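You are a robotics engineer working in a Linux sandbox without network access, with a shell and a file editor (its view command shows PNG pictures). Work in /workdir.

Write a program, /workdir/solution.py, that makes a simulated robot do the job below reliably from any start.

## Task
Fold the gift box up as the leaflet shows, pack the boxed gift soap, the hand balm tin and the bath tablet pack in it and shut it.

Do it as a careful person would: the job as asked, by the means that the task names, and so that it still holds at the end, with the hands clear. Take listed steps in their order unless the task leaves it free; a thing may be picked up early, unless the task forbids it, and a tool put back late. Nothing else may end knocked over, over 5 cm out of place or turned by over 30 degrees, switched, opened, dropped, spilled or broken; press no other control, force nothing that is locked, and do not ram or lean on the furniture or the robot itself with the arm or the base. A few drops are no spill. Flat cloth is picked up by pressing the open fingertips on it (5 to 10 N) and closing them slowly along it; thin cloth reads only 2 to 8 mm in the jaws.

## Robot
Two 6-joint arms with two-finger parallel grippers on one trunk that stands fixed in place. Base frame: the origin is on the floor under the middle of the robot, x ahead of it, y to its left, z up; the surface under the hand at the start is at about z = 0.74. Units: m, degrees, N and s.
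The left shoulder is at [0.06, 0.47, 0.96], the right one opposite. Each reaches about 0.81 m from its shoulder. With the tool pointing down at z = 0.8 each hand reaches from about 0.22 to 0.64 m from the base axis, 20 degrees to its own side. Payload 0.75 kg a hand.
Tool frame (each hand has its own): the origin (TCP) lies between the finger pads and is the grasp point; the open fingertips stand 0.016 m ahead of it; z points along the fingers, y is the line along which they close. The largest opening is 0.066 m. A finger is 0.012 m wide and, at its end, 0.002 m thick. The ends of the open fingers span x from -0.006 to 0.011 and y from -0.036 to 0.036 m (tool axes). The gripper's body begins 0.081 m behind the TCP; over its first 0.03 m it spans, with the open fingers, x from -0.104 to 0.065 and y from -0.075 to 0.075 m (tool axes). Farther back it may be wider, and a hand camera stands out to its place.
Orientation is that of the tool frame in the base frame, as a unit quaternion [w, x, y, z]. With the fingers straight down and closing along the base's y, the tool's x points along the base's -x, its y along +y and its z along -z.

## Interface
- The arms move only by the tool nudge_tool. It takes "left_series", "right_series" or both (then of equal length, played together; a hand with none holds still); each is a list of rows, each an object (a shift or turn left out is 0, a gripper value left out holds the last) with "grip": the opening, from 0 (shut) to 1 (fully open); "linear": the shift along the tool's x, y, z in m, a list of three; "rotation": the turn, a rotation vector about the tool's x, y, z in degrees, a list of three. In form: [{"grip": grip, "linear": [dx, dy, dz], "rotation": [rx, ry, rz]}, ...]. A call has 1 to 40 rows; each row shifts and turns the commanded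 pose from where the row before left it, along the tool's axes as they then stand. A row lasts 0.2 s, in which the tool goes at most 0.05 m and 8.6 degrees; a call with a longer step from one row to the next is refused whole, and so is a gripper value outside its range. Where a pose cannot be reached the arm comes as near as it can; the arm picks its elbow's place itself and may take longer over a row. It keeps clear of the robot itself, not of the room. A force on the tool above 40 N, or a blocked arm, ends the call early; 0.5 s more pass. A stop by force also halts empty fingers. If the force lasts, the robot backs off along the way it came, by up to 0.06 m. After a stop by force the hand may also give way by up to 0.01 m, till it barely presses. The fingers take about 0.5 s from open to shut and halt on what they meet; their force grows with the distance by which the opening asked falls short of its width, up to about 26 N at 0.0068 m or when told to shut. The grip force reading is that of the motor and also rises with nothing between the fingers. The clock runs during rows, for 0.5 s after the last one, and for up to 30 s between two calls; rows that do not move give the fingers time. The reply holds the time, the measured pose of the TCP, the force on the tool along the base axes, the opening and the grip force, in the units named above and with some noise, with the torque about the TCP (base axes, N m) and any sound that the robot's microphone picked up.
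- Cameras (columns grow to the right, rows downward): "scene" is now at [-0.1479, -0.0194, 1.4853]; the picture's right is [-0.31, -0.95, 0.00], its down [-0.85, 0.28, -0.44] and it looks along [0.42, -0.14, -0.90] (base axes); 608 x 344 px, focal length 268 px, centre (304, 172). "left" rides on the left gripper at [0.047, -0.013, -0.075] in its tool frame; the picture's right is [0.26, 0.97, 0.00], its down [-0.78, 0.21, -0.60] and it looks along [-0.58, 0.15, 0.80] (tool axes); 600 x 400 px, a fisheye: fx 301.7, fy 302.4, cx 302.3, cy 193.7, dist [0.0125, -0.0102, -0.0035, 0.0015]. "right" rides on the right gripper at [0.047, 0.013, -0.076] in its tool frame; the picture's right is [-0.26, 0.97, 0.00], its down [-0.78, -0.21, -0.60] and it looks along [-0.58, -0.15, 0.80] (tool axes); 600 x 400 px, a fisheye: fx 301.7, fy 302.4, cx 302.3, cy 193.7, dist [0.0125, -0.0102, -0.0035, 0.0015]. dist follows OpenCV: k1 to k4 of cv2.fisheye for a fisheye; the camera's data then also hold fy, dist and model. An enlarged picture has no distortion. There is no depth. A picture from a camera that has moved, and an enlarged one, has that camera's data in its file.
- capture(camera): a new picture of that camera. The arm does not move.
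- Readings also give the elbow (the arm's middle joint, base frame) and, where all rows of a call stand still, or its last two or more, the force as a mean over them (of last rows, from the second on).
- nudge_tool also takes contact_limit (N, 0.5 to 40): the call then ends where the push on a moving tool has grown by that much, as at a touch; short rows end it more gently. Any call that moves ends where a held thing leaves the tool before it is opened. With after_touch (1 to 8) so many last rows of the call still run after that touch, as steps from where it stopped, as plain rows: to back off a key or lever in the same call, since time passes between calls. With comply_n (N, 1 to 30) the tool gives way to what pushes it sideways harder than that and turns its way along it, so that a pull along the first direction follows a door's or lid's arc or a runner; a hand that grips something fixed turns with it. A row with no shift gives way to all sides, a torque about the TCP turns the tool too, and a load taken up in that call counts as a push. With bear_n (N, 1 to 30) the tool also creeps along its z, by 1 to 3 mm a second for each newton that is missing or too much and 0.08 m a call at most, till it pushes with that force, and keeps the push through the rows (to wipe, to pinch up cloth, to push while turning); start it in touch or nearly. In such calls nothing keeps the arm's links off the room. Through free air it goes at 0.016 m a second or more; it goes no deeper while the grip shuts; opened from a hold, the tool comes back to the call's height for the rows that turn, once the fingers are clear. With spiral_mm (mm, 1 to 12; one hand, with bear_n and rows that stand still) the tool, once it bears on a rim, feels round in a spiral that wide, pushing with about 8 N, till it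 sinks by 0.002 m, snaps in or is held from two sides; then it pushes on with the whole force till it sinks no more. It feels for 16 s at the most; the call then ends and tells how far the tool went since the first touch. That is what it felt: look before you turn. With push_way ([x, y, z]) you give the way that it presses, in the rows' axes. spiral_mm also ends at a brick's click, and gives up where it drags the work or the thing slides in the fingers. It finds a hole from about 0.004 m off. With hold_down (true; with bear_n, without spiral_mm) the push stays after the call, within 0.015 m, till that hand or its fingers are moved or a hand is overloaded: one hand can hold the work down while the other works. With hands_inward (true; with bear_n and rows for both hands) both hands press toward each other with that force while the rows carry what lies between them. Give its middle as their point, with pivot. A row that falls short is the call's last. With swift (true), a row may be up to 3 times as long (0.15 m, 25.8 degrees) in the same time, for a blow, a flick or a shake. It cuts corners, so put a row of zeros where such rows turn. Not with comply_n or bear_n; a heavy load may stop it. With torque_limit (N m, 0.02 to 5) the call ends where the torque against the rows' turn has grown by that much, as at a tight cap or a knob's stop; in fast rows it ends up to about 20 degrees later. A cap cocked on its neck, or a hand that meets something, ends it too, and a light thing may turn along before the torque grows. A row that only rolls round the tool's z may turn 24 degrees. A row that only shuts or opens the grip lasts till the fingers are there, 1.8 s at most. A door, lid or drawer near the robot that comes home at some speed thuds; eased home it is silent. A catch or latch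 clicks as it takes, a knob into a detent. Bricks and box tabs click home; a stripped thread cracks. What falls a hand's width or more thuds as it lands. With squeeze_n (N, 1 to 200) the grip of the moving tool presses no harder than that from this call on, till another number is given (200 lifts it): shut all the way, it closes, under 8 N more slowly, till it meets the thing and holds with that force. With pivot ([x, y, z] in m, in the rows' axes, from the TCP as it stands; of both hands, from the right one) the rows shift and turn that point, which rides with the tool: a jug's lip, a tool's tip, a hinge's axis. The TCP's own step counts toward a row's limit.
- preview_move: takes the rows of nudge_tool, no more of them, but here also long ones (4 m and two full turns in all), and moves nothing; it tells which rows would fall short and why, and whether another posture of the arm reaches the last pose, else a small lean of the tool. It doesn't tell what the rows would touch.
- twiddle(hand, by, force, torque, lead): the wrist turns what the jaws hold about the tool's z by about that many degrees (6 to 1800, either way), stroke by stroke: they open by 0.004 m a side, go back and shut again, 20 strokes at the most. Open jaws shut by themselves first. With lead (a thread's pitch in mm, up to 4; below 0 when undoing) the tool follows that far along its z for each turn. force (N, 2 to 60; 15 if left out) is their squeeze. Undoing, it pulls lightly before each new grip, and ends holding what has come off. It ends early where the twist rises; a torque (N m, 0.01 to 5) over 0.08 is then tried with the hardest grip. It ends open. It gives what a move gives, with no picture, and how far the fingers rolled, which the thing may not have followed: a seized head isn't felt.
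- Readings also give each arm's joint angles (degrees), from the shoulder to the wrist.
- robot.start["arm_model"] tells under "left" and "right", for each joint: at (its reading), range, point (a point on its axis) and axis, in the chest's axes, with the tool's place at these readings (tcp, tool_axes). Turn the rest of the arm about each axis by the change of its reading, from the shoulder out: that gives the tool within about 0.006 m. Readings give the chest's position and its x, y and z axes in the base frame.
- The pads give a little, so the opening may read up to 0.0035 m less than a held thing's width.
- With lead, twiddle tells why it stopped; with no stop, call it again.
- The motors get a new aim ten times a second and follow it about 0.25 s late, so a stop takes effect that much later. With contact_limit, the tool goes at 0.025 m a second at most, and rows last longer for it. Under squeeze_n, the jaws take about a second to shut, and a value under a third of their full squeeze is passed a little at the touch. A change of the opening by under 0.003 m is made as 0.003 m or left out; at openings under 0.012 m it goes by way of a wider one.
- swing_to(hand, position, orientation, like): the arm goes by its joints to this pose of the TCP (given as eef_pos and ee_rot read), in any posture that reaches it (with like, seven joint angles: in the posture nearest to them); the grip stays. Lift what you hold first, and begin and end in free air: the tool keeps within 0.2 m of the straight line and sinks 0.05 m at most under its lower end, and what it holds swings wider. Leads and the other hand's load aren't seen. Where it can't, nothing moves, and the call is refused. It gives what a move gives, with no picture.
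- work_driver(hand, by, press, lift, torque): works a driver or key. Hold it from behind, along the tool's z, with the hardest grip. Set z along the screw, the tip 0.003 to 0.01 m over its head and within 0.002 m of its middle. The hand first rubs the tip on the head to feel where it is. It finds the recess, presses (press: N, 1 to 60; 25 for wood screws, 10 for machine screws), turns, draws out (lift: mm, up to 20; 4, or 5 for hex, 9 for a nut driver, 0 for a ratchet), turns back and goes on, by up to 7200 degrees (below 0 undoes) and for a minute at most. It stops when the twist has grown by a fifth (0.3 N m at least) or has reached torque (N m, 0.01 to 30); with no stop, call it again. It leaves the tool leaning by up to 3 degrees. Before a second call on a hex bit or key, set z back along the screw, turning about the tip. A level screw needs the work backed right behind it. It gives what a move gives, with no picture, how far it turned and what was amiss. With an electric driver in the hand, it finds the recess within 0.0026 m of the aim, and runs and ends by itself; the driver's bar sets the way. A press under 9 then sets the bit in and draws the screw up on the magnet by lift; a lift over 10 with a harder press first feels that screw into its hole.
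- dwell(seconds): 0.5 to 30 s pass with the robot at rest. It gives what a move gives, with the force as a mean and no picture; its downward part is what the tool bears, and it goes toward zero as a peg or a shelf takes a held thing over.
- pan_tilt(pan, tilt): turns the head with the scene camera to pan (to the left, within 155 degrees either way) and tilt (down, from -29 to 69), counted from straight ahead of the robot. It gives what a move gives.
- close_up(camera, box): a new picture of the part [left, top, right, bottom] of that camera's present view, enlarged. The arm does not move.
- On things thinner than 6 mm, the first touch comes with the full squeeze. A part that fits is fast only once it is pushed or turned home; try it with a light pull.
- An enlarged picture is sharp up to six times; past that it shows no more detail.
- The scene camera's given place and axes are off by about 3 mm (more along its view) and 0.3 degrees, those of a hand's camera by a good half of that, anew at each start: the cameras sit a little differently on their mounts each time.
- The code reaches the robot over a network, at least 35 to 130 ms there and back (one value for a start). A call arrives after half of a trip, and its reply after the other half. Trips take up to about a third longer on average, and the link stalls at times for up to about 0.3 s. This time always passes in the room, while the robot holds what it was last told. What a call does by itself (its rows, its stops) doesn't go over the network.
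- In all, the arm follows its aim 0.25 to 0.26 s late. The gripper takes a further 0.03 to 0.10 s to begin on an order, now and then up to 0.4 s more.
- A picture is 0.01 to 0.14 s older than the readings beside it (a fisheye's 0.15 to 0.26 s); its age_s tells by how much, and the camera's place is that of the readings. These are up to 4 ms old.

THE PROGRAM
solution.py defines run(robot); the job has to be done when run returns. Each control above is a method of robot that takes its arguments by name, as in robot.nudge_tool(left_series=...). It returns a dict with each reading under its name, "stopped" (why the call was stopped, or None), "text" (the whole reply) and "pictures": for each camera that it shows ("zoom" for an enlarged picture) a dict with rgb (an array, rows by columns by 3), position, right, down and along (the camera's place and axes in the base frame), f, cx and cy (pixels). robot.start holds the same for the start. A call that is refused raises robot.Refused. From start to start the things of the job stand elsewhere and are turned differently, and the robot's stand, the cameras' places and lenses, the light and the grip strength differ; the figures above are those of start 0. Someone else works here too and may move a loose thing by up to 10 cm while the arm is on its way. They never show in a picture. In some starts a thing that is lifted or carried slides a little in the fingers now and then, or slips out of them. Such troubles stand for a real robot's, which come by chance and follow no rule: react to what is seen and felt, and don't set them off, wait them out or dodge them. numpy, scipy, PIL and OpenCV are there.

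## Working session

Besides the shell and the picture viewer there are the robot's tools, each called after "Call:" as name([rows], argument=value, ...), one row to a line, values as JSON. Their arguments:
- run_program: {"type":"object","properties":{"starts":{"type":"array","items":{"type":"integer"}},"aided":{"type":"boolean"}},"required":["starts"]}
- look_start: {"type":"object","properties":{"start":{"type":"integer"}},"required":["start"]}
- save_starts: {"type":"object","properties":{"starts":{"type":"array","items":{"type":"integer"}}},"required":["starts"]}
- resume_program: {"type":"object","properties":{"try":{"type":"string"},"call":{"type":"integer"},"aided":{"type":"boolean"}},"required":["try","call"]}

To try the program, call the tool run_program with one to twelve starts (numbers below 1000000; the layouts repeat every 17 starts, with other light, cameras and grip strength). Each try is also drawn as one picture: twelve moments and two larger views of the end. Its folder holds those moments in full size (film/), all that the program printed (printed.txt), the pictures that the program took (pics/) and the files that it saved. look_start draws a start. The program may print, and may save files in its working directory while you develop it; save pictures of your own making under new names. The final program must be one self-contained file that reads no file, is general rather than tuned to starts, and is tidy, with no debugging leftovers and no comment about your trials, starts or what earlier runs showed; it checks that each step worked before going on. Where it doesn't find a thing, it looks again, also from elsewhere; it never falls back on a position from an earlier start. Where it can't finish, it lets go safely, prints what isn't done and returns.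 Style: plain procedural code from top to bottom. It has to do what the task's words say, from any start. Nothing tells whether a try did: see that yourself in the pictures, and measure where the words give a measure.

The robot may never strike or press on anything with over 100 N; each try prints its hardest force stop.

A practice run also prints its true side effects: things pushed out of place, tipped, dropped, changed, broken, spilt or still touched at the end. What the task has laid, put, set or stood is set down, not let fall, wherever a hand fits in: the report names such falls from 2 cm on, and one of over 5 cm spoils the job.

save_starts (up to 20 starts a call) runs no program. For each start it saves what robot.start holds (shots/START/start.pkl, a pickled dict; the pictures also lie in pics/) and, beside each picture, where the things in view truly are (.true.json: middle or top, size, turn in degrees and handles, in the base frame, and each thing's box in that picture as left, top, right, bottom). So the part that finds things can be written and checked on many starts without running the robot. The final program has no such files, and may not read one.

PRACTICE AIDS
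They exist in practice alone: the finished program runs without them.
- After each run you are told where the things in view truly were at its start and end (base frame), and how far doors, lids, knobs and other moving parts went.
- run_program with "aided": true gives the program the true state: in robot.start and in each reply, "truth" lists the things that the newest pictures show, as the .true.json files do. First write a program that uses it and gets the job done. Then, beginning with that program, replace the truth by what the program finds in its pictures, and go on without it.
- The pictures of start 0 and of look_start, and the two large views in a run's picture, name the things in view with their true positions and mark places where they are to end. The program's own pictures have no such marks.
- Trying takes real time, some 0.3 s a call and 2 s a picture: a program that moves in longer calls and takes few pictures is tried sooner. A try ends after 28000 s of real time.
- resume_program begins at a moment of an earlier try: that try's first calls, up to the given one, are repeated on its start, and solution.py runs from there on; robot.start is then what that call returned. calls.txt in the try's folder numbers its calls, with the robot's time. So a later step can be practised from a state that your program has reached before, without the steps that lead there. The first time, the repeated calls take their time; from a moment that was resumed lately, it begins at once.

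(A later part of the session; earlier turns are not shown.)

```bash
cd /workdir && ls dev && cat mk && cat dev/folds.py && cat dev/e7.py
```

```text
base0.py
dbg.py
dry.py
e1.py
e2.py
e3.py
e4.py
e5.py
e6.py
e7.py
folds.py
kin.py
kin0.py
model.py
motion.py
setup.py
show.py
vision.py
#!/bin/bash
# mk EXP [RUN TIME]
cd /workdir; cat dev/kin.py dev/motion.py dev/model.py dev/vision.py dev/setup.py $(ls dev/track.py dev/folds.py 2>/dev/null) dev/dbg.py dev/$1.py > solution.py
if [ -n "$2" ]; then python3 - $2 $3 <<'P'
import sys,base64,pickle,glob
d=glob.glob('runs/%s*'%sys.argv[1])[0]
if sys.argv[2]=='cal':
    a,b,m,c,g,t=pickle.load(open(d+'/state_cal.pkl','rb')); st=dict(ARM=a,BOX=b,MOUNT=m,CAM=c,ANG=g)
else:
    f=open(d+'/states.pkl','rb'); S=[]
    while f.peek(1): S.append(pickle.load(f))
    t,st=min(S[::-1],key=lambda s:abs(s[0]-float(sys.argv[2])))
open('solution.py','a').write('\nSTATE=%r\n'%base64.b64encode(pickle.dumps(st)))
c=[l.split() for l in open(d+'/calls.txt') if l[0].isdigit()]
print('resume',d[5:],'call',[l[0] for l in c if abs(float(l[1])-t)<.06],t)
P
python3 dev/dry.py 2>&1 | tail -14; else python3 -m py_compile solution.py; fi


# ---------------------------------------------------------------- folding
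OPENING, TIP_EDGE = 66.0, (-1.5, 10.3)    # mm: the jaws' widest gap, and a fingertip's two corners along the tool's x
OWN = {'left': 1.0, 'right': -1.0}        # each hand's own side along y
OTHER = {'left': 'right', 'right': 'left'}
NO_PUSH = np.zeros(3)


def cos_sin(degrees):
    return np.cos(np.radians(degrees)), np.sin(np.radians(degrees))


def attitude(lean_x, lean_y, roll):
    return posture(lean_x, lean_y, roll)


def placed(point, axes, opening, push=NO_PUSH, finger=NO_PUSH, corner=NO_PUSH):
    """The pose, from box-frame terms, that puts the fingertips at a point: between them, or with the pad of the
    finger that lies toward `finger`; with the tip's middle, or with its corner that lies toward `corner`."""
    across = np.sign(axes[:, 1] @ finger) * (opening / 2 + 0.5)
    along = np.mean(TIP_EDGE) + np.sign(axes[:, 0] @ corner) * np.ptp(TIP_EDGE) / 2
    spin = rz(BOX['yaw'])
    return pose(at(*(point - across * axes[:, 1] - along * axes[:, 0])), spin @ axes, opening / OPENING, spin @ push)


def reach(robot, hand, target, clear=0.075):
    """Come to a pose from above, by way of this height over the table."""
    tip, axes = goal(hand)[:2]
    if tip[2] < TABLE + clear - 0.005:
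        move(robot, hand, (np.r_[tip[:2], TABLE + clear], axes))
    over = np.r_[target[0][:2], max(TABLE + clear, target[0][2])]
    move(robot, hand, (over, target[1], target[2]), target, step=0.04)


def hold(robot, hand, x, y, lean=25, force=20):
    """Press the card to the table with both fingertips."""
    axes = attitude(0, lean * OWN[hand], 90 * OWN[hand])
    down = OWN[hand] * EY
    reach(robot, hand, placed(np.array([x, y, 12]), axes, OPENING, corner=down))
    move(robot, hand, *(placed(np.array([x, y, 2]), axes, OPENING, -EZ * f, corner=down) for f in (0, force)), step=0.006)


def brace(hand, force):
    """Poses in which the holding hand takes up this sideways force (box frame) as well."""
    tip, axes, grip, push = goal(hand)
    return route(hand, [(tip, axes, grip, rz(BOX['yaw']) @ force + EZ * push[2])])


def let_go(robot, hand, height=0.075):
    tip, axes = goal(hand)[:2]
    move(robot, hand, (tip, axes), (np.r_[tip[:2], max(tip[2], TABLE + height)], axes))


def raise_flap(robot, hand, hinge, out, along, length, lean=8, flip=1, nip=10.0):
    """Catch a flat panel's edge with one corner of a fingertip, lift it a little by friction and roll the other
    corner under it. Returns the pose, for any angle of the panel, in which that finger carries it."""
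    def axes(tilt, twist):
        z = -unit(out * np.tan(np.radians(lean)) + along * np.tan(np.radians(tilt)) + EZ)
        y = unit(np.cross(along, z)) * flip
        return turn(np.cross(along, out), twist) @ np.c_[np.cross(y, z), y, z]

    def catch(gap, height, push=NO_PUSH, tilt=-3, twist=7):
        return placed(hinge + out * (length + gap) + EZ * height, axes(tilt, twist), OPENING, push, out, -along)

    def carry(angle, nip=0.0, bend=4.0):
        c, s = cos_sin(angle)
        radial, normal = c * out + s * EZ, c * EZ - s * out
        point = hinge + 1.5 * EZ + length * radial - 1.5 * normal
        point -= 6 * (EZ if angle < 90 else radial)
        return placed(point + 10 * along, axes(32, -3), OPENING, bend * normal - nip * radial, out, along)

    reach(robot, hand, catch(8, 12))
    move(robot, hand, catch(8, -1), catch(8, -1, -2 * EZ), step=0.005)
    table = in_box(where(hand)[0])[2] - in_box(catch(8, 0)[0])[2]
    push = -nip * out
    play(robot, **{hand: route(hand, [catch(0, table - 1), catch(0, table - 1, push)], 0.003),
                   OTHER[hand]: brace(OTHER[hand], 0.4 * nip * out)})
    say('nipped %.1f'%table, hand)
    lifted = [catch(-0.5, table + 10, push + EZ, tilt, twist) for tilt, twist in ((-3, 7), (32, 7), (32, -6))]
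    move(robot, hand, *lifted, step=0.003)
    say('rolled', hand)
    return carry


def fold_flap(robot, hand, hinge, out, along, length, angle, seconds, **how):
    carry = raise_flap(robot, hand, hinge, out, along, length, **how)
    way = [carry(a, max(0, 8 - a / 9)) for a in np.arange(20, angle, 10)] + [carry(angle)]
    play(robot, **{hand: route(hand, way, 0.01), OTHER[hand]: brace(OTHER[hand], NO_PUSH)})
    say('bent', hand)
    note(robot.dwell(seconds=seconds))
    back = [carry(a, 0, 0) for a in np.arange(angle - 15, 60, -15)]
    move(robot, hand, *back, step=0.015)
    let_go(robot, hand)
    say('free', hand)


def drag(robot, hand, x, y, yaw):
    """Slide the box to this place under the hand that holds it."""
    tip, axes, grip, _ = goal(hand)
    start_tip, start_axes = where(hand)
    middle = at(0, 0, 0)
    spin = rz(yaw - BOX['yaw'])
    end = np.array([x, y, TABLE]) + spin @ (tip - middle)
    pull = unit(end - tip) * 5 - EZ * 14
    move(robot, hand, (tip, axes, grip, pull), (end, spin @ axes, grip, pull), (end, spin @ axes, grip, -EZ * 20), step=0.015)
    now_tip, now_axes = where(hand)
    turned = rotvec(now_axes @ start_axes.T)[2]
    middle = now_tip + rz(turned) @ (middle - start_tip)
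    BOX.update(x=middle[0], y=middle[1], yaw=BOX['yaw'] + turned)


def fold_ear(robot, hand, s):
    """Sweep an ear inward with one finger, then pinch it against its side wall."""
    e = OWN[hand]
    axes = attitude(0, 15 * e, 90 * e)
    inward = -s * EX

    def inner(x, y, opening, z=52):
        """The inner finger's pad, where it passes the wall's top edge, is x inside the wall and y beyond its end."""
        point = np.array([s * (88 - x), e * (78 + y), z]) + 22 * axes[:, 2]
        return placed(point, axes, opening, finger=inward)

    reach(robot, hand, inner(-26, 42, 0))
    say('ear start', hand)
    move(robot, hand, inner(0, 42, 8), inner(22, 32, 34), inner(36, 14, 50), inner(40, -4, 54), step=0.012)
    say('ear 100', hand)
    move(robot, hand, inner(34, -22, 46), inner(24, -34, 34), step=0.012)
    say('ear 140', hand)
    move(robot, hand, inner(10, -38, 14), inner(10, -38, 14))
    say('pinched', hand)
    move(robot, hand, inner(30, -38, 50), inner(30, -38, 50, 100))
    say('ear free', hand)
def run(robot):
    load_state(robot); follow_truth()
    swing(robot,'right',B(0,-15,80),tool(0,-25,-90))
    hold(robot,'right',0,-15); say('hold','right')
    drag(robot,'right',.36,.07,0); say('drag','right'); log(BOX['x'],BOX['y'],BOX['yaw']); follow_truth(); log(BOX['x'],BOX['y'],BOX['yaw'])
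    swing(robot,'left',B(110,35,80),tool(8,0,90))
    fold_flap(robot,'left',np.array([86.5,25,0]),EX,EY,52.8,137,6)
    drag(robot,'right',.395,.07,0); say('drag','right'); follow_truth()
    fold_flap(robot,'left',np.array([-86.5,25,0]),-EX,EY,52.8,137,6)
    follow_truth(); let_go(robot,'left',.09)
    snap(robot)
    move(robot,'left',(B(0,110,100),tool(0,20,90)))
    let_go(robot,'right'); hold(robot,'right',0,-45,20)
    for s in (1,-1):
        fold_ear(robot,'left',s); follow_truth()
    snap(robot)
```

```bash
cd /workdir && cat dev/kin.py dev/motion.py dev/model.py dev/setup.py
```

```text
import cv2
import numpy as np
from scipy.spatial.transform import Rotation

# ---------------------------------------------------------------- kinematics
HANDS = ('left', 'right')
MIRROR = {'left': -1.0, 'right': 1.0}
UPPER_ARM, FOREARM, WRIST_TO_TCP, TCP_TO_TIP = np.hypot(0.3, 0.05955), 0.3, 0.2, 0.016
ELBOW_SET = np.degrees(np.arctan2(0.05955, 0.3))
LOW = np.array([-175., -104., 2., -175., -105., -175.])
HIGH = np.array([175., 70., 178., 175., 126., 175.])
FLANGE = np.array([[0., 0., 1.], [0., 1., 0.], [-1., 0., 0.]])
EX, EY, EZ = np.eye(3)


def unit(v):
    v = np.asarray(v, float)
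    return v / np.linalg.norm(v)


def turn(axis, degrees):
    x, y, z = unit(axis)
    k = np.array([[0, -z, y], [z, 0, -x], [-y, x, 0]])
    a = np.radians(degrees)
    return np.eye(3) + np.sin(a) * k + (1 - np.cos(a)) * k @ k


def rx(degrees):
    c, s = np.cos(np.radians(degrees)), np.sin(np.radians(degrees))
    return np.array([[1, 0, 0], [0, c, -s], [0, s, c]])


def ry(degrees):
    c, s = np.cos(np.radians(degrees)), np.sin(np.radians(degrees))
    return np.array([[c, 0, s], [0, 1, 0], [-s, 0, c]])


def rz(degrees):
    c, s = np.cos(np.radians(degrees)), np.sin(np.radians(degrees))
    return np.array([[c, -s, 0], [s, c, 0], [0, 0, 1]])


def shoulder(hand):
    return np.array([0.06, -0.47 * MIRROR[hand], 0.96])


def links(hand, q):
    """Elbow, wrist, fingertip and tool axes for six joint angles."""
    m = MIRROR[hand]
    base = rz(m * q[0])
    elbow = shoulder(hand) + UPPER_ARM * base @ ry(q[1] + ELBOW_SET)[:, 2]
    fore = base @ ry(q[1] + q[2] - 90)
    wrist = elbow + FOREARM * fore[:, 0]
    axes = fore @ rx(m * q[3]) @ ry(q[4]) @ rx(m * q[5]) @ FLANGE
    return elbow, wrist, wrist + (WRIST_TO_TCP + TCP_TO_TIP) * axes[:, 2], axes


def forward(hand, q):
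    return links(hand, q)[2:]


def inverse(hand, tip, axes):
    """Joint angles (elbow up, wrist bent down) for a fingertip pose, or None beyond the arm's length."""
    m = MIRROR[hand]
    d = tip - (WRIST_TO_TCP + TCP_TO_TIP) * axes[:, 2] - shoulder(hand)
    span = np.linalg.norm(d)
    if not 0.08 < span < UPPER_ARM + FOREARM:
        return None
    azimuth = np.degrees(np.arctan2(d[1], d[0]))
    slope = np.degrees(np.arcsin(d[2] / span))
    at_shoulder = np.degrees(np.arccos((UPPER_ARM ** 2 + span ** 2 - FOREARM ** 2) / (2 * UPPER_ARM * span)))
    at_wrist = np.degrees(np.arccos((FOREARM ** 2 + span ** 2 - UPPER_ARM ** 2) / (2 * FOREARM * span)))
    q1 = 90 - slope - at_shoulder - ELBOW_SET
    pitch = at_wrist - slope
    w = (rz(azimuth) @ ry(pitch)).T @ axes @ FLANGE.T
    q4 = np.degrees(np.arccos(np.clip(w[0, 0], -1, 1)))
    q3 = np.degrees(np.arctan2(w[1, 0], -w[2, 0]))
    q5 = np.degrees(np.arctan2(w[0, 1], w[0, 2]))
    return np.array([m * azimuth, q1, pitch + 90 - q1, m * q3, q4, m * q5])


def to_quat(axes):
    x, y, z, w = Rotation.from_matrix(axes).as_quat()
    return [float(w), float(x), float(y), float(z)]


def from_quat(q):
    return Rotation.from_quat([q[1], q[2], q[3], q[0]]).as_matrix()


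def rotvec(axes):
    return np.degrees(Rotation.from_matrix(axes).as_rotvec())


def from_rotvec(degrees):
    return Rotation.from_rotvec(np.radians(degrees)).as_matrix()


def read_joints(hand, reply):
    axes = from_quat(reply[hand + '_ee_rot'])
    return inverse(hand, np.array(reply[hand + '_eef_pos']) + TCP_TO_TIP * axes[:, 2], axes)


# ---------------------------------------------------------------- moving the arms
FRICTION = np.array([0.29, 0.62, 0.50, 0.15, 0.15, 0.33])    # degrees by which a moving joint trails
STIFFNESS = np.radians([84., 265., 227., 40., 70., 10.4])    # N m for each degree of a joint's give
ROW_SHIFT, ROW_TURN = 0.048, 8.3
TABLE = 0.74
ARM = {hand: {'offset': np.zeros(6), 'drag': np.zeros(6), 'trim': np.zeros(6)} for hand in HANDS}
LAST = {}


class Trouble(Exception):
    pass


def sag(hand, q):
    """Degrees by which gravity pulls each joint past its command."""
    elbow, wrist, _, axes = links(hand, q)
    m = MIRROR[hand]
    out = rz(m * q[0])[:, 0]
    fore = rz(m * q[0]) @ ry(q[1] + q[2] - 90)
    a, b, c = (elbow - shoulder(hand)) @ out, (wrist - elbow) @ out, 0.1 * axes[:, 2] @ out
    g = np.cross(0.1 * axes[:, 2], -EZ)
    return np.array([0, 2.2 * a + 1.3 * b + 1.35 * c + 0.24, 1.03 * b + 0.57 * c + 0.33,
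                     8.3 * m * g @ fore[:, 0], 3.7 * g @ (fore @ rx(m * q[3]))[:, 1], 0])


def note(reply):
    LAST.clear()
    LAST.update(reply)
    for hand in HANDS:
        ARM[hand]['q'] = read_joints(hand, reply)
    return reply


def where(hand):
    """True fingertip and tool axes."""
    return forward(hand, ARM[hand]['q'] + ARM[hand]['offset'])


def pose(tip, axes, grip=None, push=(0, 0, 0)):
    """Where the fingertips are to be, the opening (0 to 1, None keeps it) and the force that they are to exert."""
    return np.array(tip, float), axes, grip, np.array(push, float)


def goal(hand):
    """The pose that the hand was last sent to."""
    return ARM[hand]['goal']


def levers(hand, q):
    """How the fingertip moves with each joint, in m a radian."""
    tip = forward(hand, q)[0]
    return np.array([(forward(hand, q + 0.01 * e)[0] - tip) / np.radians(0.01) for e in np.eye(6)])


def felt(hand):
    """The force that the fingertips exert, judged from how far the joints give."""
    arm = ARM[hand]
    give = inverse(hand, *arm['command']) + sag(hand, arm['q']) - arm['q'] - 0.7 * FRICTION * arm['drag']
    per_newton = levers(hand, arm['q']) / STIFFNESS[:, None]
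    return np.linalg.lstsq(per_newton / FRICTION[:, None], give / FRICTION, rcond=None)[0]


def joints_for(hand, tip, axes):
    q = inverse(hand, tip, axes)
    if q is None or np.any(q < LOW + 2) or np.any(q > HIGH - 2):
        raise Trouble('the %s hand cannot reach %s %s' % (hand, np.round(tip, 3).tolist(), q))
    return q - ARM[hand]['offset']


def swing(robot, hand, tip, axes):
    arm = ARM[hand]
    q = joints_for(hand, tip, axes)
    arm.update(drag=np.sign(q - arm['q']), aim=q, trim=np.zeros(6))
    arm['goal'] = pose(tip, axes, arm['goal'][2] if 'goal' in arm else 1.0)
    command = q - sag(hand, q) + FRICTION * arm['drag']
    tip, axes = arm['command'] = forward(hand, command)
    note(robot.swing_to(hand=hand, position=(tip - TCP_TO_TIP * axes[:, 2]).tolist(), orientation=to_quat(axes),
                        like=np.insert(command, 2, 0.0).tolist()))


def rows_to(hand, tip, axes, count):
    """Rows that take the hand's command to this pose."""
    tip0, axes0 = ARM[hand]['command']
    shift = (tip - TCP_TO_TIP * axes[:, 2]) - (tip0 - TCP_TO_TIP * axes0[:, 2])
    spin = rotvec(axes0.T @ axes)
    ARM[hand]['command'] = (tip, axes)
    return [{'linear': ((axes0 @ from_rotvec(spin * k / count)).T @ shift / count).tolist(),
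             'rotation': (spin / count).tolist(), 'grip': float(goal(hand)[2])} for k in range(count)]


def play(robot, **paths):
    """Follow poses, one a row, leading each joint by its friction, its sag and its give under the push."""
    series = {hand: [] for hand in paths}
    for k in range(max(len(path) for path in paths.values())):
        commands, count = {}, 1
        for hand, path in paths.items():
            arm = ARM[hand]
            tip, axes, grip, push = path[min(k, len(path) - 1)]
            q = joints_for(hand, tip, axes)
            aim = q + (levers(hand, q) @ push / STIFFNESS if push.any() else 0)
            arm['drag'] = np.clip(arm['drag'] + (q - arm['aim']) / 0.1, -1, 1)
            arm['aim'], arm['goal'] = q, (tip, axes, goal(hand)[2] if grip is None else grip, push)
            tip, axes = commands[hand] = forward(hand, aim - sag(hand, q) + FRICTION * arm['drag'] + arm['trim'])
            tip0, axes0 = arm['command']
            shift = np.linalg.norm(tip - tip0 - TCP_TO_TIP * (axes[:, 2] - axes0[:, 2]))
            count = max(count, int(np.ceil(max(shift / ROW_SHIFT, np.linalg.norm(rotvec(axes0.T @ axes)) / ROW_TURN))))
        for hand in paths:
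            series[hand] += rows_to(hand, *commands[hand], count)
    total = len(next(iter(series.values())))
    for first in range(0, total, 40):
        reply = note(robot.nudge_tool(**{hand + '_series': rows[first:first + 40] for hand, rows in series.items()}))
        if reply['stopped']:
            raise Trouble(reply['stopped'])


def line(start, end, step=0.03, spin=7.0):
    """Poses along the straight way between two poses."""
    way = rotvec(start[1].T @ end[1])
    count = max(1, int(np.ceil(max(np.linalg.norm(end[0] - start[0]) / step, np.linalg.norm(way) / spin,
                                   np.linalg.norm((end[3] - start[3]) * [1, 1, 0.4]) / 2.0))))
    return [(start[0] + (end[0] - start[0]) * k / count, start[1] @ from_rotvec(way * k / count), end[2],
             start[3] + (end[3] - start[3]) * k / count) for k in range(1, count + 1)]


def route(hand, poses, step=0.03, spin=7.0):
    path = [goal(hand)]
    for target in poses:
        path += line(path[-1], pose(*target), step, spin)
    return path[1:]


def move(robot, hand, *poses, step=0.03):
    play(robot, **{hand: route(hand, poses, step)})


def settle(robot, hand, within=0.001):
    """In free air, take out what is left between the hand and its goal."""
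    arm = ARM[hand]
    for _ in range(3):
        if np.linalg.norm(where(hand)[0] - goal(hand)[0]) < within:
            break
        miss = arm['aim'] - arm['q']
        arm['trim'] = np.clip(arm['trim'] + np.where(miss * arm['drag'] > 0, miss, 0), -0.4, 0.4)
        arm['drag'] = np.where(np.abs(miss) > 0.08, np.sign(miss), arm['drag'])
        play(robot, **{hand: [goal(hand)]})


# ---------------------------------------------------------------- the blank
# Box frame: origin under the middle of the floor, x to the right side, y to the lid. Sizes in mm, on the flat blank.
CARD = 3.0


def mirrored(points):
    return [(-x, y) for x, y in reversed(points)]


def both_halves(points):
    return points + mirrored(points)


def blank_panels():
    """name: (parent, hinge point, hinge axis, outline); a positive turn about the axis folds the panel up."""
    panels = {
        'floor': (None, (0, 0), (1, 0), both_halves([(86.5, -81.6), (86.5, 81.6)])),
        'front': ('floor', (0, -81.6), (-1, 0), both_halves([(87.5, -134.6), (87.5, -81.6)])),
        'top': ('front', (0, -134.6), (-1, 0), both_halves([(84, -141.3), (84, -134.6)])),
        'inner': ('top', (0, -141.3), (-1, 0), both_halves([(29, -192), (32, -195), (63, -195), (66, -192),
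                                                            (81, -192), (84, -141.3)])),
        'back': ('floor', (0, 81.6), (1, 0), both_halves([(86.5, 81.6), (86.5, 134.5)])),
        'lid': ('back', (0, 134.5), (1, 0), both_halves([(82.3, 134.5), (82.3, 288)])),
        'flap': ('lid', (0, 288), (1, 0), both_halves([(77.5, 288), (65.7, 333)]))}
    side = [(86.5, -78.5), (139.3, -78.5), (139.3, 78.5), (86.5, 78.5)]
    ear = [(90, 78.5), (137.6, 78.5), (137.6, 118), (128, 138.3), (90, 138.3)]
    wing = [(82.3, 141.5), (92, 143.5), (101.5, 149), (110, 158), (118.5, 172), (126.7, 190.5), (126.7, 264),
            (82.3, 281)]
    for name, s, flip in (('right', 1, list), ('left', -1, mirrored)):
        panels[name] = ('floor', (86.5 * s, 0), (0, -s), flip(side))
        panels[name + ' back ear'] = (name, (0, 78.2), (1, 0), flip(ear))
        panels[name + ' front ear'] = (name, (0, -78.2), (-1, 0), flip([(x, -y) for x, y in reversed(ear)]))
        panels[name + ' wing'] = ('lid', (82.1 * s, 0), (0, -s), flip(wing))
    return panels


PANELS = blank_panels()
BOX = {'x': 0.0, 'y': 0.0, 'yaw': 0.0, **{name: 0.0 for name in PANELS if name != 'floor'}}


def panel_frames(box):
    """name: (turn, shift) that take flat blank coordinates (mm, z from the card's middle) to the base frame (m)."""
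    frames = {'floor': (rz(box['yaw']) / 1000, np.array([box['x'], box['y'], TABLE + CARD / 2000]))}
    for name, (parent, point, axis, _) in PANELS.items():
        if parent:
            spin, shift = frames[parent]
            fold = rx(axis[0] * box[name]) if axis[0] else ry(axis[1] * box[name])
            point = np.array([*point, 0.0])
            frames[name] = (spin @ fold, shift + spin @ (point - fold @ point))
    return frames


def at(x, y, z):
    """A point given in mm in the box frame, in the base frame."""
    return np.array([BOX['x'], BOX['y'], TABLE]) + rz(BOX['yaw']) @ np.array([x, y, z]) / 1000


def in_box(point):
    return rz(-BOX['yaw']) @ (point - at(0, 0, 0)) * 1000


def blank_mask(scale, yaw, size):
    """The flat blank seen from above, in a square picture around the floor's middle."""
    mask = np.zeros((size, size), np.uint8)
    for _, _, _, outline in PANELS.values():
        points = np.array(outline) @ rz(yaw)[:2, :2].T / 1000 * scale + (size - 1) / 2
        cv2.fillPoly(mask, [np.round(points * 16).astype(np.int32)], 1, shift=4)
    return mask


def blank_rim():
    """Points along the flat blank's outer edge, with their outward directions."""
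    mask = cv2.morphologyEx(blank_mask(1000, 0, 801), cv2.MORPH_CLOSE, np.ones((7, 7), np.uint8))
    points, outward = [], []
    for _, _, _, outline in PANELS.values():
        for a, b in zip(np.array(outline, float), np.roll(np.array(outline, float), -1, 0)):
            count = int(np.linalg.norm(b - a) / 6)
            normal = unit([(b - a)[1], -(b - a)[0]])
            for k in range(count):
                point = a + (b - a) * (k + 0.5) / count
                if not any(mask[tuple(np.round(point + normal * d + 400).astype(int)[::-1])] for d in (3, 8)):
                    points.append([*point, CARD / 2])
                    outward.append([*normal, 0])
    return np.array(points), np.array(outward)


# ---------------------------------------------------------------- getting ready
def posture(lean_x, lean_y, roll, yaw=0.0):
    """Tool axes: the wrist leans toward +x and +y by these degrees; at roll 0 the jaws close along y."""
    z = -unit([np.tan(np.radians(lean_x)), np.tan(np.radians(lean_y)), 1])
    y = unit(np.cross(z, rz(roll) @ -EX))
    return rz(yaw) @ np.c_[np.cross(y, z), y, z]


PARK = {hand: (np.array([0.29, -0.45 * MIRROR[hand], 0.98]), posture(0, 0, 0)) for hand in HANDS}


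def survey(robot):
    for hand in HANDS:
        swing(robot, hand, *PARK[hand])
    note(robot.pan_tilt(pan=8, tilt=52))
    scene = look(robot, 'scene')
    if find_blank(scene) < 0.4:
        raise Trouble('the flat gift box is not in sight')
    views = [zoom(robot, scene, rim_points(BOX['x'], BOX['y'], BOX['yaw'], RIM))]
    calibrate(views, [25, 12, 5, 3])
    y = BOX['y']
    stations = {'left': [(0.33, y + 0.15, 0.92, -10, 25, -100), (0.34, y - 0.02, 0.90, 0, 25, 0),
                         (0.35, y - 0.02, 0.92, 0, 0, 80), (0.33, y + 0.08, 0.87, 10, 10, -50)],
                'right': [(0.33, min(y - 0.12, 0.06), 0.92, -15, -30, 100), (0.33, min(y - 0.1, 0.03), 0.92, -10, -20, 10),
                          (0.33, min(y - 0.1, -0.02), 0.90, 0, -5, 60), (0.34, min(y - 0.04, 0.09), 0.88, -20, -35, 45)]}
    for hand in HANDS:
        for *tip, lean_x, lean_y, roll in stations[hand]:
            swing(robot, hand, np.array(tip), posture(lean_x, lean_y, roll))
            views.append(look(robot, hand))
        swing(robot, hand, *PARK[hand])
    return scene, views, calibrate(views, [40, 25, 12, 5, 3, 3])
```

```bash
cd /workdir && cat dev/vision.py dev/dbg.py dev/dry.py dev/show.py
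```

```text
# ---------------------------------------------------------------- cameras
MOUNT = {camera: np.zeros(6) for camera in HANDS + ('scene',)}    # mm and degrees, in the camera's own axes


def make_view(picture, camera):
    u, _, vt = np.linalg.svd(np.c_[picture['right'], picture['down'], picture['along']])
    rgb = cv2.GaussianBlur(picture['rgb'].astype(np.float32), (0, 0), 0.8) + 4
    log = np.log(rgb)
    return dict(picture, camera=camera, axes=u @ vt, q=ARM[camera]['q'] if camera in HANDS else None,
                light=log.mean(2), green=log[..., 1] - 0.6 * log[..., 0] - 0.4 * log[..., 2],
                warm=log[..., 0] - log[..., 2])


def look(robot, camera):
    if camera in HANDS:
        note(robot.dwell(seconds=0.5))
    return make_view(robot.capture(camera=camera)['pictures'][camera], camera)


def camera_pose(view, offset=None, mount=None):
    """Where the camera truly was."""
    camera, place, axes = view['camera'], view['position'], view['axes']
    mount = MOUNT[camera] if mount is None else mount
    place, axes = place + axes @ mount[:3] / 1000, axes @ rx(mount[3]) @ ry(mount[4]) @ rz(mount[5])
    if camera in HANDS:
        read_tip, read_axes = forward(camera, view['q'])
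        tip, true_axes = forward(camera, view['q'] + (ARM[camera]['offset'] if offset is None else offset))
        error = true_axes @ read_axes.T
        place, axes = tip + error @ (place - read_tip), error @ axes
    return place, axes


def project(view, points, pose=None):
    place, axes = pose or camera_pose(view)
    d = (points - place) @ axes
    if view.get('model') == 'fisheye':
        r = np.hypot(d[..., 0], d[..., 1]) + 1e-9
        t = np.arctan2(r, d[..., 2])
        scale = t * np.polyval([*view['dist'][::-1], 1], np.minimum(t, 1.4) ** 2) / r
    else:
        scale = 1 / np.maximum(d[..., 2], 1e-3)
    return np.stack([view['cx'] - 0.5 + view['f'] * d[..., 0] * scale,
                     view['cy'] - 0.5 + view.get('fy', view['f']) * d[..., 1] * scale], -1)


def sample(image, pixels):
    pixels = np.clip(pixels, -10, 5000).astype(np.float32)
    return cv2.remap(image, pixels[..., 0], pixels[..., 1], cv2.INTER_LINEAR, borderValue=float('nan'))


def zoom(robot, view, points, margin=6):
    """An enlarged scene picture that holds these points."""
    pixels = project(view, np.array(points))
    height, width = view['light'].shape
    low = np.clip(pixels.min(0) - margin, 0, [width - 20, height - 20])
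    high = np.clip(pixels.max(0) + margin, low + 20, [width, height])
    reply = robot.close_up(camera='scene', box=[int(v) for v in (*low, *high)])
    return make_view(reply['pictures']['zoom'], 'scene')


GRID = 0.002
GRID_X, GRID_Y = np.meshgrid(np.arange(-0.1, 0.95, GRID), np.arange(-0.75, 0.95, GRID))


def from_above(view, height):
    """The view's light, green and warm maps laid on a level plane."""
    pixels = project(view, np.dstack([GRID_X, GRID_Y, np.full_like(GRID_X, height)]))
    return [sample(view[name], pixels) for name in ('light', 'green', 'warm')]


def table_colour(light, green):
    """The table's typical lightness and greenness."""
    near = (GRID_X > 0.25) & (GRID_X < 0.6) & (np.abs(GRID_Y) < 0.5) & (light > np.log(45))
    table = near & (green > np.percentile(green[near], 25) + 0.06)
    return np.median(light[table]), np.median(green[table])


def find_blank(view):
    """Match the blank's outline, card within and table around; returns how well it fits (0 to 1)."""
    light, green, _ = from_above(view, TABLE + CARD / 1000)
    table_light, table_green = table_colour(light, green)
    seen = light > table_light - 0.8
    card = np.where(seen, np.clip((table_green - 0.09 - green) / 0.04, -1, 1), 0).astype(np.float32)[::2, ::2]
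    best = (-1,)
    for yaw in range(-180, 180, 3):
        mask = blank_mask(0.5 / GRID, yaw, 181)
        kernel = np.ones((9, 9), np.uint8)
        inner, outer = mask - cv2.erode(mask, kernel), cv2.dilate(mask, kernel) - mask
        pattern = (0.3 * mask / mask.sum() + 0.2 * inner / inner.sum() - 0.5 * outer / outer.sum()).astype(np.float32)
        _, score, _, (i, j) = cv2.minMaxLoc(cv2.matchTemplate(card, pattern, cv2.TM_CCORR))
        best = max(best, (score, GRID_X[0, 2 * (i + 90)], GRID_Y[2 * (j + 90), 0], yaw))
    BOX.update(x=best[1], y=best[2], yaw=float(best[3]))
    return best[0]


# ---------------------------------------------------------------- calibration on the flat blank
RIM, RIM_OUT = blank_rim()
OFFSET_SPREAD = np.array([1.0, 1.0, 1.2, 2.5, 2.5, 3.0])
MOUNT_SPREAD = {'left': np.repeat([1.5, 0.2], 3), 'right': np.repeat([1.5, 0.2], 3),
                'scene': np.array([3, 3, 6, 0.3, 0.3, 0.3])}


def rim_points(x, y, yaw, points):
    return points @ rz(yaw).T / 1000 + [x, y, TABLE + CARD / 2000]


def match_rim(view, place, reach):
    """For each rim point, the nearest card-to-table edge across it: (indices, pixels, directions)."""
    pose = camera_pose(view)
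    pixels, ahead, beside = (project(view, rim_points(*place, RIM + d), pose)
                             for d in (0, RIM_OUT, np.cross(RIM_OUT, EZ)))
    along = (beside - pixels) / (np.linalg.norm(beside - pixels, axis=1, keepdims=True) + 1e-9)
    across = along[:, ::-1] * [1, -1]
    across *= np.sign(np.sum(across * (ahead - pixels), 1, keepdims=True))
    steps = np.arange(-reach - 4, reach + 4.1, 0.5)
    ray = pixels[:, None] + across[:, None] * steps[:, None]
    light, green = sample(view['light'], ray), sample(view['green'], ray)
    with np.errstate(invalid='ignore'):
        rise = green[:, 16:] - green[:, :-16]
        good = (rise > 0.07) & (light[:, :-16] > np.log(60)) & (light[:, 16:] > np.log(35))
        good &= light[:, :-16] > light[:, 16:] - 0.05
    drop = np.exp(light[:, 6:-10]) - np.exp(light[:, 10:-6])
    score = np.where(good, rise if reach > 6 else drop, 0)
    peak = np.clip(score.argmax(1), 1, score.shape[1] - 2)
    rows = np.arange(len(peak))
    before, top, after = (score[rows, peak + d] for d in (-1, 0, 1))
    fine = np.clip((after - before) / np.maximum(2 * (2 * top - before - after), 1e-6), -0.5, 0.5)
    found = np.flatnonzero((top > 0) & (before > 0) & (after > 0))
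    return found, (pixels + across * (steps[8:-8][peak] + 0.5 * fine)[:, None])[found], across[found]


def least_misfit(misfit, start, spread, centre, softness):
    """Robust Gauss-Newton fit of values that are known beforehand to within their spread of the centre."""
    x = np.array(start, float)
    for _ in range(3):
        r = misfit(x)
        slope = np.stack([(misfit(x + 1e-3 * spread * e) - r) / 1e-3 for e in np.eye(len(x))], 1)
        for _ in range(3):
            weight = 1 / (softness ** 2 + r ** 2)
            normal = slope.T @ (slope * weight[:, None]) + np.eye(len(x))
            step = np.linalg.solve(normal, -slope.T @ (weight * r) - (x - centre) / spread)
            x, r = x + step * spread, r + slope @ step
    return x, r, np.sqrt(np.diag(np.linalg.inv(normal))) * spread


def calibrate(views, reaches):
    """Fit the blank's place, the joints' zero errors and the cameras' seats to the views; returns matches per view."""
    cameras = list(MOUNT)

    def unpack(x):
        return x[:3], {c: x[3 + 6 * i:9 + 6 * i] for i, c in enumerate(cameras)}, {'left': x[21:27], 'right': x[27:]}

    def misfit(x):
        place, mounts, offsets = unpack(x)
        parts = []
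        for view, (found, pixels, across) in zip(views, matches):
            pose = camera_pose(view, offsets.get(view['camera']), mounts[view['camera']])
            parts.append(np.sum((project(view, rim_points(*place, RIM[found]), pose) - pixels) * across, 1))
        return np.concatenate(parts)

    spread = np.concatenate([[0.05, 0.05, 10], *(MOUNT_SPREAD[c] for c in cameras), OFFSET_SPREAD, OFFSET_SPREAD])
    for reach in reaches:
        place = [BOX['x'], BOX['y'], BOX['yaw']]
        matches = [match_rim(view, place, view.pop('reach', 4) if reach == 0 else reach) for view in views]
        x = np.concatenate([place, *MOUNT.values(), *(ARM[hand]['offset'] for hand in HANDS)])
        x, r, _ = least_misfit(misfit, x, spread, np.r_[place, np.zeros(30)], max(2.0, reach / 3))
        place, mounts, offsets = unpack(x)
        BOX.update(x=place[0], y=place[1], yaw=place[2])
        MOUNT.update(mounts)
        for hand in HANDS:
            ARM[hand]['offset'] = offsets[hand]
    ends = np.cumsum([len(found) for found, _, _ in matches])[:-1]
    return [int(np.sum(np.abs(part) < 1.5)) for part in np.split(r, ends)], np.split(r, ends)


import pickle, base64, os
np.set_printoptions(precision=1, suppress=True, linewidth=220)
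DRY=bool(os.environ.get('DRY'))
ANG = {}; CAM={}; GAUGE={}; OUT=[]; DATA=[]
SHORT = {'left side':'L','right side':'R','left front ear':'lf','right front ear':'rf','left back ear':'lb','right back ear':'rb','front wall':'F','wall top':'T','inner wall':'I','back wall':'B','lid':'D','lid flap':'P','left lid wing':'lw','right lid wing':'rw'}
def truth():
    out=[]
    for t in LAST.get('truth',[]):
        n=t['name'][9:]
        if n in SHORT and 'now' in t:
            if abs(t['now']-ANG.get(n,0))>=.9: out.append('%s=%.0f'%(SHORT[n],t['now'])); ANG[n]=t['now']
        if t['name']=='gift box':
            b=(t['centre'],t['yaw'],t['tilt'])
            if b!=ANG.get('box'): out.append('box=%.0f,%.0f,%.0f y%.0f t%.0f'%(*np.array(b[0])*1000-[0,0,740],b[1],b[2])); ANG['box']=b
    return ' '.join(out)
B=at; inB=in_box
def tool(a,b,c): return posture(a,b,c,BOX['yaw'])
def F(x,y,z): return rz(BOX['yaw'])@np.array([x,y,z],float)
def log(*a):
    OUT.append(' '.join(str(x) for x in a)); open('out.txt','w').write('\n'.join(OUT)+'\n')
def iv(v): return '(%s)'%','.join('%.0f'%(x+0) for x in np.round(v)+0)
def say(tag,*hands):
    s='%s t=%.1f '%(tag,LAST['time_s'])
    for h in hands:
        s+='%s%s e%s f%s o%.0f '%(h[0],iv(inB(where(h)[0])),iv(rz(-BOX['yaw'])@(where(h)[0]-goal(h)[0])*1000),iv(rz(-BOX['yaw'])@LAST[h+'_contact_force']),LAST[h+'_opening']*1000)
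    log(s+truth())
def snap(robot,x=0,y=0,z=30,size=130):
    if 'scene' not in CAM: CAM['scene']=robot.capture(camera='scene')['pictures']['scene']
    c=CAM['scene']; d=B(x,y,z)-c['position']; k=c['f']/(d@c['along'])
    u,v=c['cx']+k*d@c['right'],c['cy']+k*d@c['down']; w=size/1000*k
    robot.close_up(camera='scene',box=[int(u-w*1.5),int(v-w*.85),int(u+w*1.5),int(v+w*.85)])
KEEP=['ARM','BOX','MOUNT','CAM','ANG','GAUGE','WORLD']
def save_state():
    if 'scene' in CAM: CAM['scene']={a:b for a,b in CAM['scene'].items() if a not in('rgb','light','green','warm')}
    pickle.dump((LAST['time_s'],{k:globals()[k] for k in KEEP if k in globals()}),open('states.pkl','ab'))
def load_state(robot):
    for k,v in pickle.loads(base64.b64decode(STATE)).items(): globals()[k].update(v)
    for h in HANDS: ARM[h].setdefault('goal',pose(*forward(h,ARM[h]['aim']+ARM[h]['offset']),1.0))
    if 'left_eef_pos' in robot.start and not DRY: note(robot.start)
    elif not DRY: note(robot.dwell(seconds=.5))
    else: robot.load(ARM); note(robot.dwell(seconds=.5))
_note=note
STD=('time_s','left_','right_','chest','head pan','left joints allow','right joints allow','stops so far')
def note(reply):
    extra=[l for l in reply['text'].split('\n') if l and not l.startswith(STD)]
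    if extra: log('  !! '+' | '.join(extra)[:400])
    _note(reply)
    if not DRY: save_state()
    return reply
def ang(k):
    for t in LAST.get('truth',[]):
        if SHORT.get(t['name'][9:])==k: return t['now']
    return ANG.get({v:n for n,v in SHORT.items()}[k],0)
def true_box():
    for t in LAST.get('truth',[]):
        if t['name']=='gift box': return np.array([t['centre'][0],t['centre'][1],t['yaw']])
def follow_truth():
    t=true_box()
    if t is None: return
    if 'd' not in GAUGE: GAUGE['d']=np.array([BOX['x'],BOX['y'],BOX['yaw']])-t
    BOX['x'],BOX['y'],BOX['yaw']=t+GAUGE['d']
"""Runs solution.py against a stand-in that only integrates the rows (catches reach errors, typos and near misses)."""
import runpy,pickle,numpy as np,sys,os
from scipy.spatial import cKDTree
os.environ['DRY']='1'
g={'__name__':'dry'}; exec(compile(open('solution.py').read(),'solution.py','exec'),g); os.chdir('tmp')
st=pickle.load(open('../shots/0/start.pkl','rb'))
def boxpts(x,y,z,d=8):
    P=np.stack(np.meshgrid(*[np.linspace(a,b,max(2,int((b-a)/d)+1)) for a,b in (x,y,z)],indexing='ij'),-1)
    m=np.ones(P.shape[:3],bool); m[1:-1,1:-1,1:-1]=False
    return P[m]
BODY=np.vstack([boxpts((-30,32),(-75,75),(-127,-90)),boxpts((30,65),(-28,28),(-108,-85)),boxpts((-115,-55),(-23,23),(-155,-105)),boxpts((-60,-20),(-23,23),(-160,-127)),boxpts((-32,32),(-32,32),(-235,-127))])
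def cloud(h):
    tip,R,grip,_=g['goal'](h); o=grip*33
    f=np.vstack([boxpts((-1.5-.27*d,10.3+.27*d),(o,o+min(27,2+.36*d)),(-d,-d),6) for d in range(0,86,5)])
    f=np.vstack([f,f*[1,-1,1]])
    el,wr=g['links'](h,g['inverse'](h,tip,R))[:2]
    fore=np.vstack([wr+(el-wr)*t+.03*np.vstack([np.eye(3),-np.eye(3)]) for t in np.linspace(0,1,15)])
    return tip+f@R.T/1000,np.vstack([tip+BODY@R.T/1000,fore])
W={}; TAG=['start']
def worst(k,v):
    if v<W.get((TAG[0],k),1e9): W[TAG[0],k]=v
def check():
    if not all('goal' in g['ARM'][h] for h in g['HANDS']): return
    C={h:cloud(h) for h in g['HANDS']}
    a,b=(np.vstack(C[h]) for h in g['HANDS'])
    worst('hands',cKDTree(a).query(b)[0].min()*1000-15)
    for h in C:
        body=C[h][1]; P=np.vstack(C[h])
        worst(h+' table',(body[:,2].min()-.74)*1000-15)
        worst(h+' platform',np.hypot(np.maximum(P[:,0]-.16,0),np.maximum(P[:,2]-.84,0)).min()*1000-25)
        q=(body-g['at'](0,0,0))@g['rz'](g['BOX']['yaw'])*1000; m=(abs(q[:,0])<100)&(abs(q[:,1])<90)
        if m.any(): worst(h+' rim',q[m,2].min()-62)
_rows=g['rows_to']
def rows_to(h,*a): check(); return _rows(h,*a)
g['rows_to']=rows_to
def say(tag,*h):
    bad={k[1]:round(v) for k,v in W.items() if v<0}
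    if bad: print('  NEAR before',tag,bad)
    W.clear()
g['say']=say
class Fake:
    class Refused(Exception): pass
    def __init__(s): s.start=st; s.r=dict(st); s.n=0; s.pics=0
    def _set(s,h,p,R):
        if g['inverse'](h,p+.016*R[:,2],R) is None: print('command out of reach',h,p)
        s.__dict__['c'+h]=(p,R)
    def _ret(s,dt):
        for h in g['HANDS']:
            if 'aim' in g['ARM'][h]:
                t,R=g['forward'](h,g['ARM'][h]['aim']); s.r[h+'_eef_pos']=(t-.016*R[:,2]).tolist(); s.r[h+'_ee_rot']=g['to_quat'](R)
        s.r['time_s']+=dt; s.n+=1; return dict(s.r)
    def load(s,A):
        for h in A:
            p,R=A[h]['command']; s._set(h,p-.016*R[:,2],R)
    def swing_to(s,hand,position,orientation,like=None):
        s._set(hand,np.array(position),g['from_quat'](orientation)); check(); return s._ret(1.6)
    def nudge_tool(s,**k):
        for h in ('left','right'):
            rows=k.get(h+'_series')
            if rows:
                n=len(rows); assert n<=40
                for w in rows:
                    p,R=s.__dict__['c'+h]
                    assert np.linalg.norm(w.get('linear',0))<=.05 and np.linalg.norm(w.get('rotation',0))<=8.6 and 0<=w['grip']<=1
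                    s._set(h,p+R@w.get('linear',[0,0,0]),R@g['from_rotvec'](w.get('rotation',[0,0,0])))
                    if 'grip' in w: s.r[h+'_opening']=w['grip']*.066
        return s._ret(.2*n+.6)
    def capture(s,camera): s.pics+=1; return s._ret(.1)
    def close_up(s,camera,box): s.pics+=1; r=s._ret(.1); r['pictures']={'zoom':st['pictures']['scene']}; return r
    def pan_tilt(s,**k): return s._ret(1)
    def dwell(s,seconds): return s._ret(seconds)
f=Fake()
try: g['run'](f)
except Exception as e:
    import traceback; print(' < '.join('%s:%d'%(t.name,t.lineno) for t in traceback.extract_tb(e.__traceback__)[::-1]),repr(e)); print('DRY FAILED')
else: say('end'); print('dry ok: calls',f.n,'pictures',f.pics,'time',round(f.r['time_s']))
import sys,glob,cv2,numpy as np,os
d=sys.argv[1] if len(sys.argv)>1 and sys.argv[1].startswith('runs') else sorted(glob.glob('runs/*'),key=os.path.getmtime)[-1]
print(d)
if os.path.exists(d+'/out.txt'): print(open(d+'/out.txt').read())
fs=[f for f in sorted(glob.glob(d+'/pics/*.png')) if not os.path.basename(f).startswith('000') and 'scene' not in f]
sl=[a for a in sys.argv[1:] if ':' in a]
if sl: fs=eval('fs['+sl[0]+']')
if os.path.exists("tmp/a.png"): os.remove("tmp/a.png")
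if fs:
    w=600 if len(fs)<=6 else 456
    ims=[]
    for f in fs:
        im=cv2.imread(f); im=cv2.resize(im,(w,int(im.shape[0]*w/im.shape[1])),interpolation=cv2.INTER_AREA)
        im=np.clip(255*(im/255.)**.75,0,255).astype('u1')
        cv2.putText(im,os.path.basename(f)[:-4],(3,14),0,.5,(0,255,255),1); ims.append(im)
    H=max(i.shape[0] for i in ims); ims=[np.pad(i,((0,H-i.shape[0]),(0,0),(0,0))) for i in ims]
    n=min(len(ims),3 if len(fs)<=9 else 4)
    while len(ims)%n: ims.append(ims[0]*0)
    cv2.imwrite('tmp/a.png',np.vstack([np.hstack(ims[i:i+n]) for i in range(0,len(ims),n)]))
```

```bash
cd /workdir && sed -i 's/def hold(robot, hand, x, y, lean=25/def hold(robot, hand, x, y, lean=30/' dev/folds.py && ./mk e7 013 cal
```

```text
resume 013_start9 call ['31'] 35.0
  NEAR before nipped -1.0 {'hands': -5}
  NEAR before rolled {'hands': -7}
  NEAR before nipped -1.0 {'hands': -5}
  NEAR before rolled {'hands': -7}
dry ok: calls 40 pictures 2 time 76
```

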